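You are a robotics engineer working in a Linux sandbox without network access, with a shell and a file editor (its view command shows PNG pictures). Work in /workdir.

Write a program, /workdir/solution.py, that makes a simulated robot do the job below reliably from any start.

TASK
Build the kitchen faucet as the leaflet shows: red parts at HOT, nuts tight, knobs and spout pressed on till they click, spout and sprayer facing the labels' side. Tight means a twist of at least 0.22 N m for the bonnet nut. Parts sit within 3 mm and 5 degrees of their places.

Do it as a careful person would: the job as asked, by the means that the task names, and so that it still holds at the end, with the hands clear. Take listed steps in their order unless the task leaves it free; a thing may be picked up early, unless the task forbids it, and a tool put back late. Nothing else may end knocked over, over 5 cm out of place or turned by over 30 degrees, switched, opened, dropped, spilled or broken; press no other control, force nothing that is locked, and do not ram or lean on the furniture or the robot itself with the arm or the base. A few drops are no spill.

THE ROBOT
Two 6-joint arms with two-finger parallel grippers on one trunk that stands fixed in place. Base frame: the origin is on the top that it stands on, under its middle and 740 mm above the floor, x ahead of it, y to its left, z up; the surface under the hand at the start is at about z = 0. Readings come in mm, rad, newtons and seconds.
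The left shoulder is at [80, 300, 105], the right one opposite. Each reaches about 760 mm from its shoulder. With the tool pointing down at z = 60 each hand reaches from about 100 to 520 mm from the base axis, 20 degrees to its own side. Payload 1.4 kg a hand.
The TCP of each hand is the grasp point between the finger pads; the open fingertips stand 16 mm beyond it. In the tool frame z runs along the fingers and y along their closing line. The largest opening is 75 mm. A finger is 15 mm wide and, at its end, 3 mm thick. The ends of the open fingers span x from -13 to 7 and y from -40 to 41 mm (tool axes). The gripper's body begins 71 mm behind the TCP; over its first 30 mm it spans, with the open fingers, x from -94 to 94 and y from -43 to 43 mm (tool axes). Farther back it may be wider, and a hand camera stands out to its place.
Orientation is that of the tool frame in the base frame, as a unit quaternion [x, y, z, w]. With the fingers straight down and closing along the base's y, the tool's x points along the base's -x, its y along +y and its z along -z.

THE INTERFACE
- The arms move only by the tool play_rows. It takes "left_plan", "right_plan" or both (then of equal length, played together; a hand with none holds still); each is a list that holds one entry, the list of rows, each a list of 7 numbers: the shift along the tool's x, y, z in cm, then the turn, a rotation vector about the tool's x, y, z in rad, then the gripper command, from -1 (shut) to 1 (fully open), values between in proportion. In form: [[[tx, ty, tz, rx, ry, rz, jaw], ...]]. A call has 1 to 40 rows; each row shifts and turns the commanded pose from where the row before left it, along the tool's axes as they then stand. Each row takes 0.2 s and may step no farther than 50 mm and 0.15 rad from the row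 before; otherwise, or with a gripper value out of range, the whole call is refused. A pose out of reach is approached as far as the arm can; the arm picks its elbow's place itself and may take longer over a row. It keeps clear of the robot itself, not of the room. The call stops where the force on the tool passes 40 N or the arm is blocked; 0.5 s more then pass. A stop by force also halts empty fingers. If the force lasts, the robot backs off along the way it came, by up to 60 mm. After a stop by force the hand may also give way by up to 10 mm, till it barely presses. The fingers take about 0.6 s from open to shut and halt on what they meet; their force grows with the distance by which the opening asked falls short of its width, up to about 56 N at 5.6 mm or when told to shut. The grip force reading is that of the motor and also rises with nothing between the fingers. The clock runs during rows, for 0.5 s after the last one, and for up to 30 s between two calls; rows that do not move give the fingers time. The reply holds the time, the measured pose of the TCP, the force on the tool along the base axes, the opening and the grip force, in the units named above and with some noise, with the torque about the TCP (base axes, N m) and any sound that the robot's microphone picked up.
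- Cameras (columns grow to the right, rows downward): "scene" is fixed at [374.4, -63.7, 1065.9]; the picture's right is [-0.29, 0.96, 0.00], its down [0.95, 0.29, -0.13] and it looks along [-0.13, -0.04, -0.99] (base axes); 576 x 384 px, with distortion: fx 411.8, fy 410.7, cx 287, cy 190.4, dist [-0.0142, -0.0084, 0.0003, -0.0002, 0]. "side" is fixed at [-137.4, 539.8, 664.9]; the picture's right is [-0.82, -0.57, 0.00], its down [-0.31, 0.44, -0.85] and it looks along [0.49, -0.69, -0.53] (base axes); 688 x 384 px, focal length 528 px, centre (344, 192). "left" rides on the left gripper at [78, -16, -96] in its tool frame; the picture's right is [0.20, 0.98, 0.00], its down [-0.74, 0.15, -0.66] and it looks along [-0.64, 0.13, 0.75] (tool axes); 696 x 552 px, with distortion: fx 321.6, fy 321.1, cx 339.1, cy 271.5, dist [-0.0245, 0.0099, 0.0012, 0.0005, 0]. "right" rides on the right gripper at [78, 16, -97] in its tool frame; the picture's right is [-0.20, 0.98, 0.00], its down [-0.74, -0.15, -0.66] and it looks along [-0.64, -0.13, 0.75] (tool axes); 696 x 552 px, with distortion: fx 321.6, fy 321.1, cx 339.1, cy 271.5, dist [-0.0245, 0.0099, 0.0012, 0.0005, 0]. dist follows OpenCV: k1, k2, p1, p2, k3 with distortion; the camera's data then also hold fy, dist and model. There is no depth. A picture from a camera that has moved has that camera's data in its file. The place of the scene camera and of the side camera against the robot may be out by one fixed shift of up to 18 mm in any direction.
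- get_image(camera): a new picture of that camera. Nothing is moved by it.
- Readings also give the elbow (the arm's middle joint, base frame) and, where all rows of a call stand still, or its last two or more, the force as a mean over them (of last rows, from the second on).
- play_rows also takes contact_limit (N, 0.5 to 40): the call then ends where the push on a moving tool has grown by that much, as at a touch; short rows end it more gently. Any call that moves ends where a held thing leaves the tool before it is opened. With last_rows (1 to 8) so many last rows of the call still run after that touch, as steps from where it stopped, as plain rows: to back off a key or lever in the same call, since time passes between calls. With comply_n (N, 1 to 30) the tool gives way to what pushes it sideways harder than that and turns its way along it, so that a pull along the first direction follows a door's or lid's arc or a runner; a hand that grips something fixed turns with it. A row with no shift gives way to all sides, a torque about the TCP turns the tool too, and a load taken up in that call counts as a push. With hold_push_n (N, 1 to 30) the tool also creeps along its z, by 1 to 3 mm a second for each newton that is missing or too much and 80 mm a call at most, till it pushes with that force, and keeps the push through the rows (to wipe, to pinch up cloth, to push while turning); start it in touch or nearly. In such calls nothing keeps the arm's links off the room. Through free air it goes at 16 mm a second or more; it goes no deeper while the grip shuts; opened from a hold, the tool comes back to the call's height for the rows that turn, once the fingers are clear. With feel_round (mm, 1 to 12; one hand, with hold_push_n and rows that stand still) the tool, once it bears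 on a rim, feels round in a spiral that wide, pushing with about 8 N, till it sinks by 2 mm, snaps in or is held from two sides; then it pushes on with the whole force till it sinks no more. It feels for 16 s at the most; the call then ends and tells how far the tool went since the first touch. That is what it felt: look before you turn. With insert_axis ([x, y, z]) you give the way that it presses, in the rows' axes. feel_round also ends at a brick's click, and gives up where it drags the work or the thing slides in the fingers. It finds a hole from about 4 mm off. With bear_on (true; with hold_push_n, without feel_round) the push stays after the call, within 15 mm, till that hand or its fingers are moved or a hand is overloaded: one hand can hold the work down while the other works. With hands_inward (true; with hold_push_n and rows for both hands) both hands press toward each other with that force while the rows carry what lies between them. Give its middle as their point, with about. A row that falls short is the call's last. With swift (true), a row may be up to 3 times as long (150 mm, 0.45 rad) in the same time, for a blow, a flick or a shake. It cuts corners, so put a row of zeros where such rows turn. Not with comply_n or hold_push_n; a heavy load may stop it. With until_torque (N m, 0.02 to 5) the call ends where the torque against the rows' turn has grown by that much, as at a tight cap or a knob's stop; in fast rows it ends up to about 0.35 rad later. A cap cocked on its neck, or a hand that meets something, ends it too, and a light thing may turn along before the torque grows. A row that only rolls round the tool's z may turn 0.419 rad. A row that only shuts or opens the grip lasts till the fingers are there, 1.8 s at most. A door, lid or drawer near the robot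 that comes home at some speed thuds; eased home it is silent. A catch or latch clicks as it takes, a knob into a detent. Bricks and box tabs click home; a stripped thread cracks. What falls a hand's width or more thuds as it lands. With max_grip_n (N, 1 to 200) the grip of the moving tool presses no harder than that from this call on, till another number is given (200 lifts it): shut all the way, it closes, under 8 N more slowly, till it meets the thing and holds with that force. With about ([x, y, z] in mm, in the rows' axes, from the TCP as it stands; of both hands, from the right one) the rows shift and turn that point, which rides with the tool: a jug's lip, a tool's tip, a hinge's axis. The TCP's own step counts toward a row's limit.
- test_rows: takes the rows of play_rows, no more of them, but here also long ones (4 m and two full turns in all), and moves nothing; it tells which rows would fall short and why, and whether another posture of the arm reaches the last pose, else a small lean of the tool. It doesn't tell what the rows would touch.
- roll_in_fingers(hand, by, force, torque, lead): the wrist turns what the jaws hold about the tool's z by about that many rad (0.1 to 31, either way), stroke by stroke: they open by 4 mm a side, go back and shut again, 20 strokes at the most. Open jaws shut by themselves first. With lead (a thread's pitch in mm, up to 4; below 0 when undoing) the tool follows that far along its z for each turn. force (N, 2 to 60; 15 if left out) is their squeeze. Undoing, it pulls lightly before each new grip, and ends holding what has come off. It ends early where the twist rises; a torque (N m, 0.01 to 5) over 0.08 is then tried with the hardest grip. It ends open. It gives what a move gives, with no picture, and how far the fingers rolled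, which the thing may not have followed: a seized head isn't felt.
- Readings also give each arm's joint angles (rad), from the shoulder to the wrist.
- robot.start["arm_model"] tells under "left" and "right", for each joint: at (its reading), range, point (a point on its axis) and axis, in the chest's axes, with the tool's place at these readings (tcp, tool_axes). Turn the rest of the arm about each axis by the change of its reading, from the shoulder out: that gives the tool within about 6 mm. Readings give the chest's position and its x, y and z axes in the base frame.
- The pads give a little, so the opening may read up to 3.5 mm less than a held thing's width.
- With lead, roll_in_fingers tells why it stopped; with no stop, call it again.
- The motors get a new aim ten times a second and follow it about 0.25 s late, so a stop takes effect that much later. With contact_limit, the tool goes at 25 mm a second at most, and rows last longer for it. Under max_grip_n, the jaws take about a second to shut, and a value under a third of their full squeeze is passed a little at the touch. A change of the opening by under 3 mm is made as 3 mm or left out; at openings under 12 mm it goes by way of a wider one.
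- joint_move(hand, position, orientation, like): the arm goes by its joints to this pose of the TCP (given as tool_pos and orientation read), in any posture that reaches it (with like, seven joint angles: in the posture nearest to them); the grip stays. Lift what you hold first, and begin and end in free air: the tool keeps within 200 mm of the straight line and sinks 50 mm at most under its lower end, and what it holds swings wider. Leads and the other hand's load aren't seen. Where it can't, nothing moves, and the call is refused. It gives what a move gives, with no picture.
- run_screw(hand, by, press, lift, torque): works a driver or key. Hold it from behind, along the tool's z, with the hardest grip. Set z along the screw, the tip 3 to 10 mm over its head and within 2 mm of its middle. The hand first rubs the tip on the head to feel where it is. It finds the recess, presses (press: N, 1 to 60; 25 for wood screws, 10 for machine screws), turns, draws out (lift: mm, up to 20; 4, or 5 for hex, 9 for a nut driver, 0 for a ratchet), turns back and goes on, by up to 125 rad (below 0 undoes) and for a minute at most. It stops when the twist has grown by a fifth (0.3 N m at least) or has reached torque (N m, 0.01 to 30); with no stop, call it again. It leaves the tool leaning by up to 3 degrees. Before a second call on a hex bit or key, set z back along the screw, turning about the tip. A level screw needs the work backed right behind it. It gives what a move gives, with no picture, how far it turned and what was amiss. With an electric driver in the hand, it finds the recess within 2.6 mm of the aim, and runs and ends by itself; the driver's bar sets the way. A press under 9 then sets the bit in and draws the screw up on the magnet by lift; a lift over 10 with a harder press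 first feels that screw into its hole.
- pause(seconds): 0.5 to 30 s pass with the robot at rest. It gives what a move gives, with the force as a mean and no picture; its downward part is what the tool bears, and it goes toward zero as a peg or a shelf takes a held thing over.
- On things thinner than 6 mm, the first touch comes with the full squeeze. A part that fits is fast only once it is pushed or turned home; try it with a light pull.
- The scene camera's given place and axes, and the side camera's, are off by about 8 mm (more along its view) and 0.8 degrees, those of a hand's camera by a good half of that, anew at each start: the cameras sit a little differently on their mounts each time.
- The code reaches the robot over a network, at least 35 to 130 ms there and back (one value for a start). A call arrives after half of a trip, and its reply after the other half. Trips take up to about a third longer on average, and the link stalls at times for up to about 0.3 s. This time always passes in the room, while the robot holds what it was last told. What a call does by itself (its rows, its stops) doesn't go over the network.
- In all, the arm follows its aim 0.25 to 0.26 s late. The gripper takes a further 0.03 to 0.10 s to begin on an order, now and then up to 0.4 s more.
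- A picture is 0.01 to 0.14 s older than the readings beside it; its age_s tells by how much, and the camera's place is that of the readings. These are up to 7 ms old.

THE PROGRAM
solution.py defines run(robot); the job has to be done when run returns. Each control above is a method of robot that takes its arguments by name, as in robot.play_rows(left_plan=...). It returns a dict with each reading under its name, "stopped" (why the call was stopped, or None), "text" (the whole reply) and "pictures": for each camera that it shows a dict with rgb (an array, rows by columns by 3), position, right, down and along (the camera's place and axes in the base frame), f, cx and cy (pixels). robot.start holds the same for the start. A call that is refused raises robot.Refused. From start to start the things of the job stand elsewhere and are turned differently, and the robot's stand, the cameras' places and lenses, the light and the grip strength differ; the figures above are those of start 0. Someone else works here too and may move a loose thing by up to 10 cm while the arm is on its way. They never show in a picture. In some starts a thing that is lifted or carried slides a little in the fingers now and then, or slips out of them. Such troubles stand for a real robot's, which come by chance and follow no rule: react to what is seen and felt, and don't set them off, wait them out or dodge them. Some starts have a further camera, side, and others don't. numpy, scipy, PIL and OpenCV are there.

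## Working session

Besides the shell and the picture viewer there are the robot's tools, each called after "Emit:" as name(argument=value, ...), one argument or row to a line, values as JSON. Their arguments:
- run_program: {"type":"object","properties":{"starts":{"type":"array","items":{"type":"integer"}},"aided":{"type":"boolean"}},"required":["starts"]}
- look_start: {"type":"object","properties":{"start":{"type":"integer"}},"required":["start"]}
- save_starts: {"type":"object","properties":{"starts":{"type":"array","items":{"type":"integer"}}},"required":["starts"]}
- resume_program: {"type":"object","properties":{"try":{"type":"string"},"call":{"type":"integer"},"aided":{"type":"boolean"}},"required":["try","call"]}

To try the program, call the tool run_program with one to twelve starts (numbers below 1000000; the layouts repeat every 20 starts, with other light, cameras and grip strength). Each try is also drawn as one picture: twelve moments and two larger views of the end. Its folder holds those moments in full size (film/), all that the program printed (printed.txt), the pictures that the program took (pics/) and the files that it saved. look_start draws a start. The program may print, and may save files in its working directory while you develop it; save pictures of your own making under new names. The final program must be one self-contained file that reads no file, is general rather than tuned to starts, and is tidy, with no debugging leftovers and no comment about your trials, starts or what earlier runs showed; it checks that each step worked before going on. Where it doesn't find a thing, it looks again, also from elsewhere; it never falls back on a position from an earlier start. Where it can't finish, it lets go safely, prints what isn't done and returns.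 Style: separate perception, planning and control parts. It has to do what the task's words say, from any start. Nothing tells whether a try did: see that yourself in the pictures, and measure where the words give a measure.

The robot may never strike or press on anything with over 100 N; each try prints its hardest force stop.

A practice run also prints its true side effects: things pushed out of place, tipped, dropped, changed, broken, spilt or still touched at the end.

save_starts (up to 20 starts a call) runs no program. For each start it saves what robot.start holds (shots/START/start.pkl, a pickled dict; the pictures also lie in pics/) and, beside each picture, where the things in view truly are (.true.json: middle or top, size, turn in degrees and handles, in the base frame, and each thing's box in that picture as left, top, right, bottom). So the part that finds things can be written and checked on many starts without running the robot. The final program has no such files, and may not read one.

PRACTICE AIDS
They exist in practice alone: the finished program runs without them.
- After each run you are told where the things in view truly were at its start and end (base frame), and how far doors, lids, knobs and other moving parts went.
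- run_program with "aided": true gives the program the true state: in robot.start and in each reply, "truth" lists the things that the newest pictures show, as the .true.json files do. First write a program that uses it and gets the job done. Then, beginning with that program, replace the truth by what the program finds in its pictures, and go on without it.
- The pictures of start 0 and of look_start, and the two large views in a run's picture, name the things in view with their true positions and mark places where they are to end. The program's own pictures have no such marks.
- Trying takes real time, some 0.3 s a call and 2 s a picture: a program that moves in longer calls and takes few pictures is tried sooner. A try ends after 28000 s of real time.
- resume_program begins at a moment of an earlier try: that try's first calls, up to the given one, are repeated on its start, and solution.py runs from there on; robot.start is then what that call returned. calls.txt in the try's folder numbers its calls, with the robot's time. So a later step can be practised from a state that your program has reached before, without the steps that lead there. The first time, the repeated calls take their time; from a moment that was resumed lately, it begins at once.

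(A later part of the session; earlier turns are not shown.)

View /workdir/tmp/a.png

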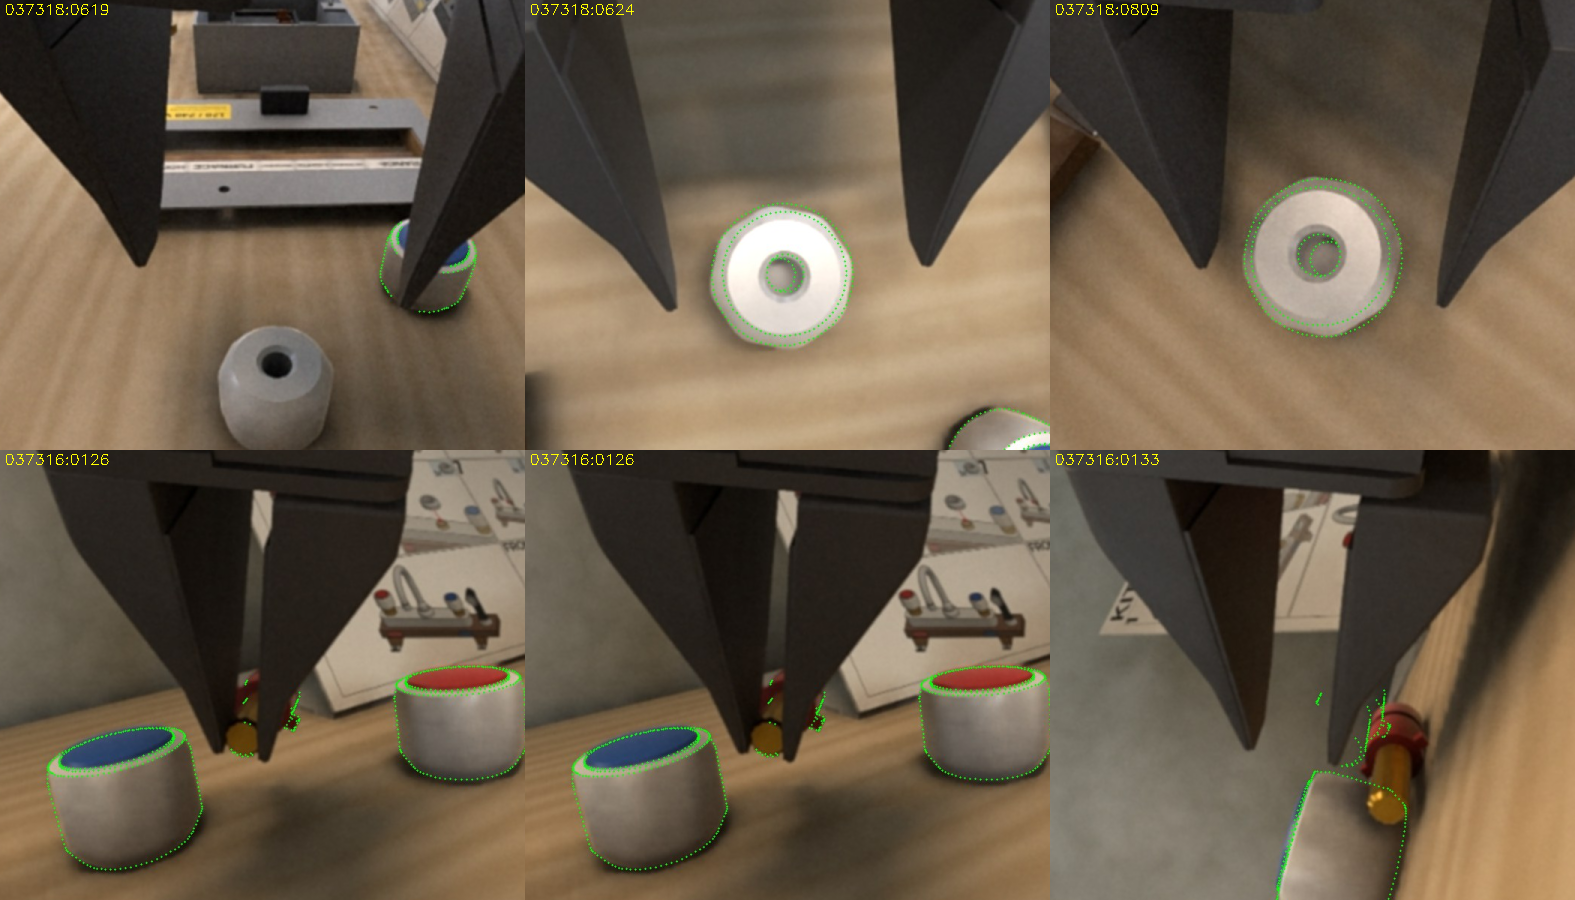

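```bash
cd /workdir && ./lg 037_start316 122 127 y w | cut -c1-220; ./lg 037_start316 801 818 t w; for s in 316 317 318; do echo == $s; grep -E "STEP|!!|find|reached|down |RIM" runs/037_start$s/log.txt | grep -v "practice" | awk '/STEP/{st=$4} st!=4&&st!=6&&st!=8&&st!=10&&st!=13&&st!=14&&st!=15&&st!=17&&st!=0' | awk -v s=$s '/STEP/{st=$4} !((s==316&&(st==1||st>=12))||(s==318&&(st==7||st==9)))' | sed -E 's/ [0-9]+s\]//; s/goal None miss.*//; s/\[[-0-9. ]+\] tilt/tilt/; s/ [0-9]+s$//; s/head -?[0-9]+ //; s/ +/ /g; s/(find|down|reached) (red |blue |bonnet |spout |side )?[a-z]+/\1/; s/\[[-0-9. ]+\]//' | cut -c2-110 | awk '/STEP/{printf "\n"} {printf "%s; ", $0}'; echo; done
```

```text
122 gap 10.1 58.9
122 way_out [-5.0 -8.7 0.0]
126 yaw red cartridge was -66 now -129 true [] -1 -2 0 0 -0 0 1 -0 -0 0 -1 -0 1 -1 -0 0 2 -1 -0 0 -2 2 3 2 7 5 1 -1 -3 -2
127 >> row 11 (left): touch
807 settled x4 [-0.4 4.4 -3.2] [-4.5 -0.5 1.6]
812 settled x4 [-2.2 4.9 -1.6] [-4.6 -0.6 1.5]
817 settled x4 [-1.2 2.2 1.5] [-5.6 -1.2 1.5]
818 !! seat spout: the spout does not go into its place
818 !! seat spout: the spout can't be set down as it is held
== 316

217 STEP 2 seat blue cartridge; 226 reached right cost 1.7 pitch 20 lean 20  ; 268 find 0.42 tilt 76; 271 find 0.52 tilt 83; 276 find 0.5 tilt 82; 287 reached left cost 1.9 pitch 50 lean -36  ; 297 down tilt 0 is 1 pitch 36; 333 find 0.5 tilt 0; 337 find 0.59 tilt 0; 342 find 0.63 tilt 0; 354 reached right cost 0.7 pitch 30 lean 30  ; 367 down tilt 0 is 0 pitch 30; 
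372 STEP 3 seat bonnet nut; 381 reached right cost 1.3 pitch 10 lean 10  ; 423 find 0.86 tilt 0; 426 find 0.83 tilt 0; 431 find 0.81 tilt 0; 437 reached right cost 1.3 pitch 10 lean 10  ; 451 down tilt 0 is 0 pitch 10; 
526 STEP 9 seat blue knob; 535 reached left cost 1.2 pitch 38 lean 38  ; 577 find 0.78 tilt 0; 580 find 0.78 tilt 0; 582 find 0.78 tilt 0; 588 reached left cost 1.9 pitch 38 lean 38  ; 611 down tilt 0 is 0 pitch 37; 
638 STEP 11 seat spout ring; 645 reached right cost 1.3 pitch 10 lean 10  ; 687 find 0.61 tilt 0; 690 find 0.63 tilt 0; 695 find 0.63 tilt 0; 702 reached left cost 1.4 pitch 20 lean 20  ; 715 down tilt 0 is 0 pitch 20; 
== 317

63 STEP 1 seat red cartridge; 73 reached right cost 1.6 pitch 20 lean 20  ; 115 find 0.48 tilt 93; 115 find 0.49 tilt 0; 118 find 0.49 tilt 90; 120 find 0.48 tilt 86; 126 find 0.56 tilt 90; 131 find 0.58 tilt 90; 141 reached right cost 11.3 pitch 12 lean 102  ; 144 !! seat red cartridge: a pose is out of reach; 150 down tilt 90 is 90 pitch 33; 161 reached right cost 4.6 pitch 0 lean -90  ; 172 !! seat red cartridge: the red cartridge is stuck, or slid in the fingers; 216 reached right cost 11.6 pitch 27 lean 78  ; 230 down tilt 0 is 1 pitch 80; 
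235 STEP 2 seat blue cartridge; 248 reached right cost 0.8 pitch 30 lean 30  ; 288 find 0.64 tilt 90; 291 find 0.63 tilt 90; 296 find 0.68 tilt 90; 304 reached right cost 3.8 pitch 24 lean 66  ; 349 down tilt 0 is 2 pitch 74; 
355 STEP 3 seat bonnet nut; 365 reached left cost 1.3 pitch 20 lean 20  ; 406 find 0.88 tilt 0; 409 find 0.86 tilt 0; 411 find 0.84 tilt 0; 418 reached left cost 1.3 pitch 10 lean 10  ; 432 down tilt 0 is 0 pitch 10; 
488 STEP 5 seat bonnet nut; 493 !! seat bonnet nut: the bonnet nut is not where it was; 528 find 0.84 tilt 0; 532 find 0.83 tilt 0; 538 find 0.83 tilt 0; 548 reached right cost 1.4 pitch 10 lean 10  ; 590 find 0.82 tilt 0; 594 find 0.81 tilt 0; 599 find 0.8 tilt 0; 605 reached right cost 1.9 pitch 15 lean -15  ; 618 down tilt 0 is 0 pitch 14; 
716 STEP 7 seat red knob; 725 reached left cost 0.6 pitch 20 lean 20  ; 765 find 0.76 tilt 0; 768 find 0.8 tilt 0; 770 find 0.79 tilt 0; 778 reached left cost 0.7 pitch 10 lean 10  ; 794 down tilt 0 is 0 pitch 10; 
819 STEP 9 seat blue knob; 825 reached left cost 1.3 pitch 46 lean 46  ; 866 find 0.67 tilt 90; 869 find 0.7 tilt 90; 871 find 0.67 tilt 90; 878 reached left cost 2.8 pitch 12 lean -102  ; 885 down tilt 90 is 90 pitch 11; 921 find 0.67 tilt 90; 924 find 0.6 tilt 90; 929 find 0.61 tilt 89; 941 reached left cost 2.0 pitch 35 lean 54  ; 958 down tilt 0 is 0 pitch 58; 
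984 STEP 11 seat spout ring; 990 reached right cost 1.3 pitch 10 lean 10  ; 1032 find 0.52 tilt 0; 1035 find 0.57 tilt 0; 1040 find 0.62 tilt 0; 1049 reached right cost 1.4 pitch 10 lean 10  ; 1064 down tilt 0 is 1 pitch 11; 
1069 STEP 12 seat spout; 1078 reached cost 0.5 pitch 31 lean 30  ; 1118 find 0.35 tilt 97; 1122 find 0.42 tilt 90; 1127 find 0.46 tilt 91; 1137 reached cost 5.9 pitch 41 lean -50  ; 1153 down 0 is 0 pitch 57; 
1179 STEP 16 seat side sprayer; 1185 reached right cost 1.9 pitch 20 lean 20  ; 1229 find 0.56 tilt 0; 1232 find 0.55 tilt 0; 1234 find 0.56 tilt 0; 1240 reached right cost 1.8 pitch 20 lean 20  ; 1256 down tilt 0 is 0 pitch 20; 
== 318

63 STEP 1 seat red cartridge; 73 reached left cost 0.5 pitch 10 lean 10  ; 113 find 0.67 tilt 0; 117 find 0.68 tilt 0; 123 find 0.7 tilt 0; 133 reached left cost 0.6 pitch 10 lean 10  ; 147 down tilt 0 is 0 pitch 9; 
152 STEP 2 seat blue cartridge; 163 reached left cost 1.2 pitch 38 lean 38  ; 204 find 0.6 tilt 90; 207 find 0.63 tilt 90; 209 find 0.63 tilt 90; 219 reached left cost 7.9 pitch 15 lean 90  ; 226 down tilt 90 is 90 pitch 15; 262 find 0.65 tilt 90; 266 find 0.63 tilt 90; 272 find 0.66 tilt 90; 279 reached right cost 3.0 pitch 36 lean 54  ; 295 down tilt 0 is 0 pitch 55; 
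300 STEP 3 seat bonnet nut; 309 reached left cost 1.2 pitch 10 lean 10  ; 350 find 0.87 tilt 0; 353 find 0.84 tilt 0; 355 find 0.81 tilt 0; 363 reached left cost 1.2 pitch 10 lean 10  ; 377 down tilt 0 is 0 pitch 8; 
430 STEP 5 seat bonnet nut; 440 reached right cost 1.2 pitch 10 lean 10  ; 480 find 0.86 tilt 0; 483 find 0.82 tilt 0; 488 find 0.81 tilt 0; 495 reached right cost 1.2 pitch 10 lean 10  ; 510 down tilt 0 is 0 pitch 10; 
1145 STEP 11 seat spout ring; 1151 reached right cost 1.3 pitch 10 lean 10  ; 1193 find 0.75 tilt 90; 1193 find 0.59 tilt 0; 1196 find 0.62 tilt 0; 1198 find 0.64 tilt 0; 1204 reached right cost 1.3 pitch 10 lean 10  ; 1220 down tilt 0 is 1 pitch 11; 
1225 STEP 12 seat spout; 1233 reached cost 3.4 pitch 29 lean 29  ; 1275 find 0.67 tilt 91; 1275 find 0.53 tilt 80; 1278 find 0.55 tilt 80; 1280 find 0.56 tilt 79; 1289 reached cost 4.2 pitch 12 lean 70  ; 1311 down 0 is 0 pitch 70; 
1374 STEP 16 seat side sprayer; 1381 reached right cost 1.8 pitch 20 lean 20  ; 1425 find 0.77 tilt 90; 1425 find 0.7 tilt 0; 1428 find 0.67 tilt 0; 1430 find 0.63 tilt 0; 1436 reached right cost 2.2 pitch 20 lean 20  ; 1452 down tilt 0 is 0 pitch 20; 
```

```bash
cd /workdir && cat tmp/pp.py; ./crop 3 1.3 500 380 900 760 037_start318 1082 1084 1089 959 961 1028
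```

```text
import sys,glob,cv2,numpy as np
def pic(run,n):
    calls=[l.split() for l in open(f'/workdir/runs/{run}/calls.txt')]
    k=sum(1 for c in calls if c[0].isdigit() and int(c[0])<=n and c[-1]=='get_image')
    fs=sorted(f for f in glob.glob(f'/workdir/runs/{run}/pics/*.png') if not f.split('/')[-1].startswith('000'))
    return fs[k-1]
if __name__=='__main__':
    ims=[]
    for run,a,b in (('031_start5',479,481),('031_start10',448,450)):
        A,B=(cv2.imread(pic(run,n))[::-1,::-1] for n in (a,b));print(pic(run,a),pic(run,b))
        e=cv2.Canny(cv2.GaussianBlur(A,(0,0),1),20,50);C=B.copy();C[e>0]=(0,255,0)
        ims.append(np.hstack([cv2.resize(x[220:552,280:660],None,fx=2,fy=2) for x in (A,C)]))
    cv2.imwrite('/workdir/tmp/a.png',np.vstack(ims))
```

View /workdir/tmp/a.png

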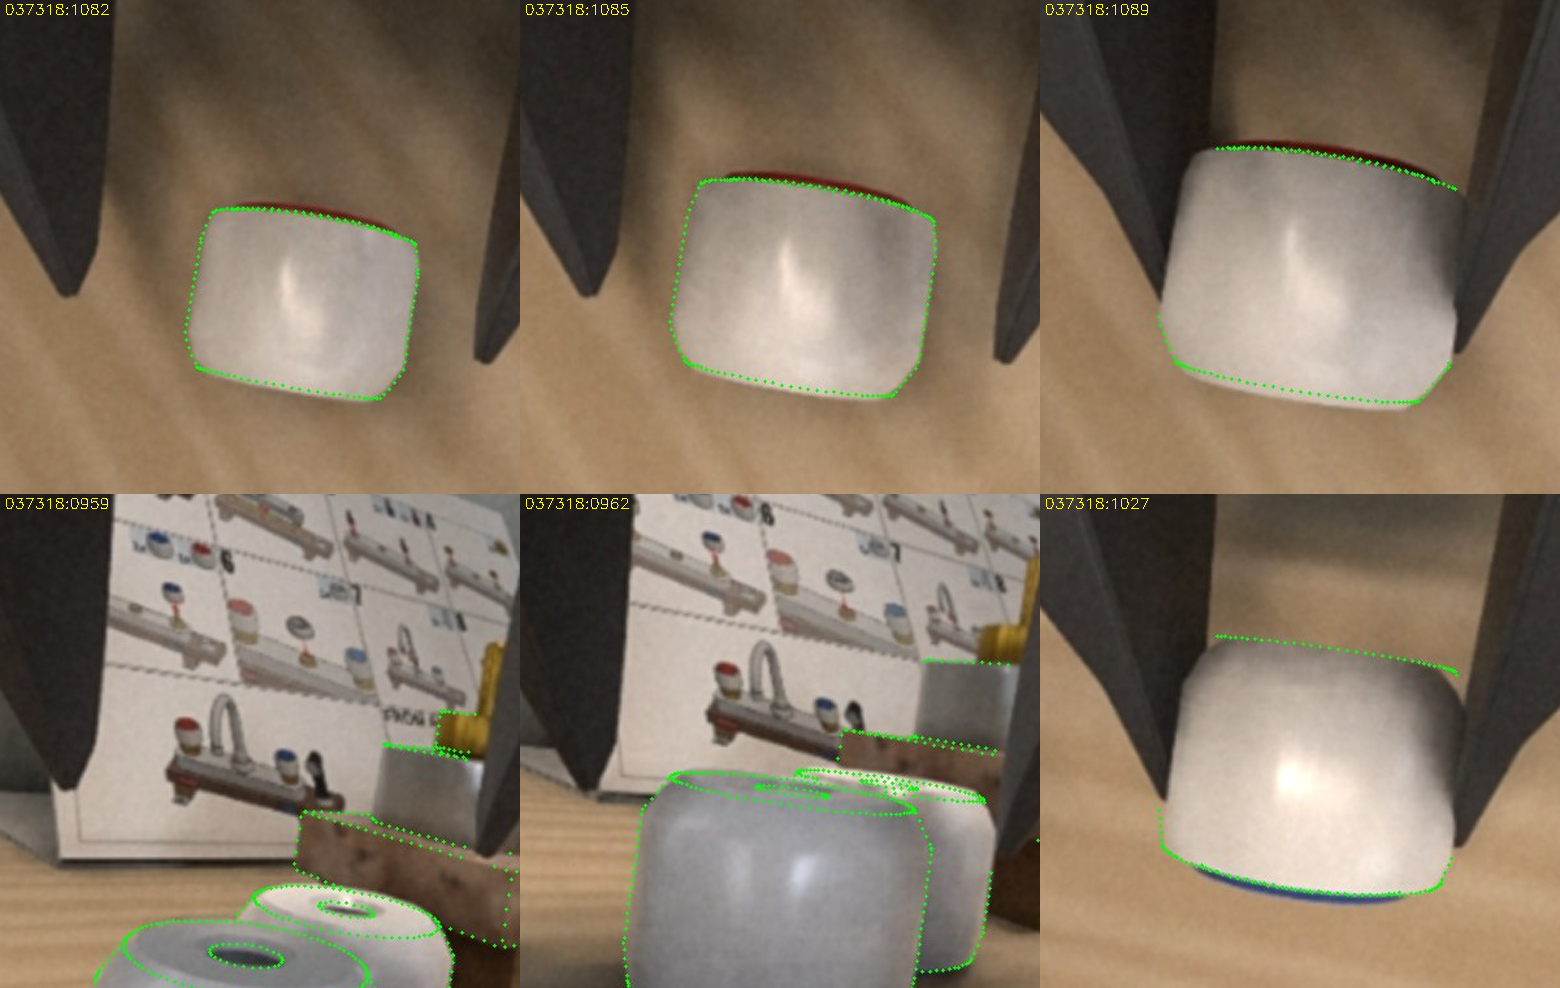

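```bash
cd /workdir && wc -l src/*.py && ls
```

```text
    16 src/00_head.py
   118 src/10_geometry.py
   200 src/15_solids.py
    70 src/20_kit.py
   171 src/22_arm_model.py
   110 src/30_view.py
   142 src/32_belief.py
   291 src/34_world.py
   324 src/36_find.py
   170 src/45_parts.py
   233 src/50_plan.py
   176 src/60_arm.py
   511 src/70_job.py
  2532 total
build.py
crop
dev
lg
mont.py
pics
runs
shots
solution.py
src
start0
tmp
```

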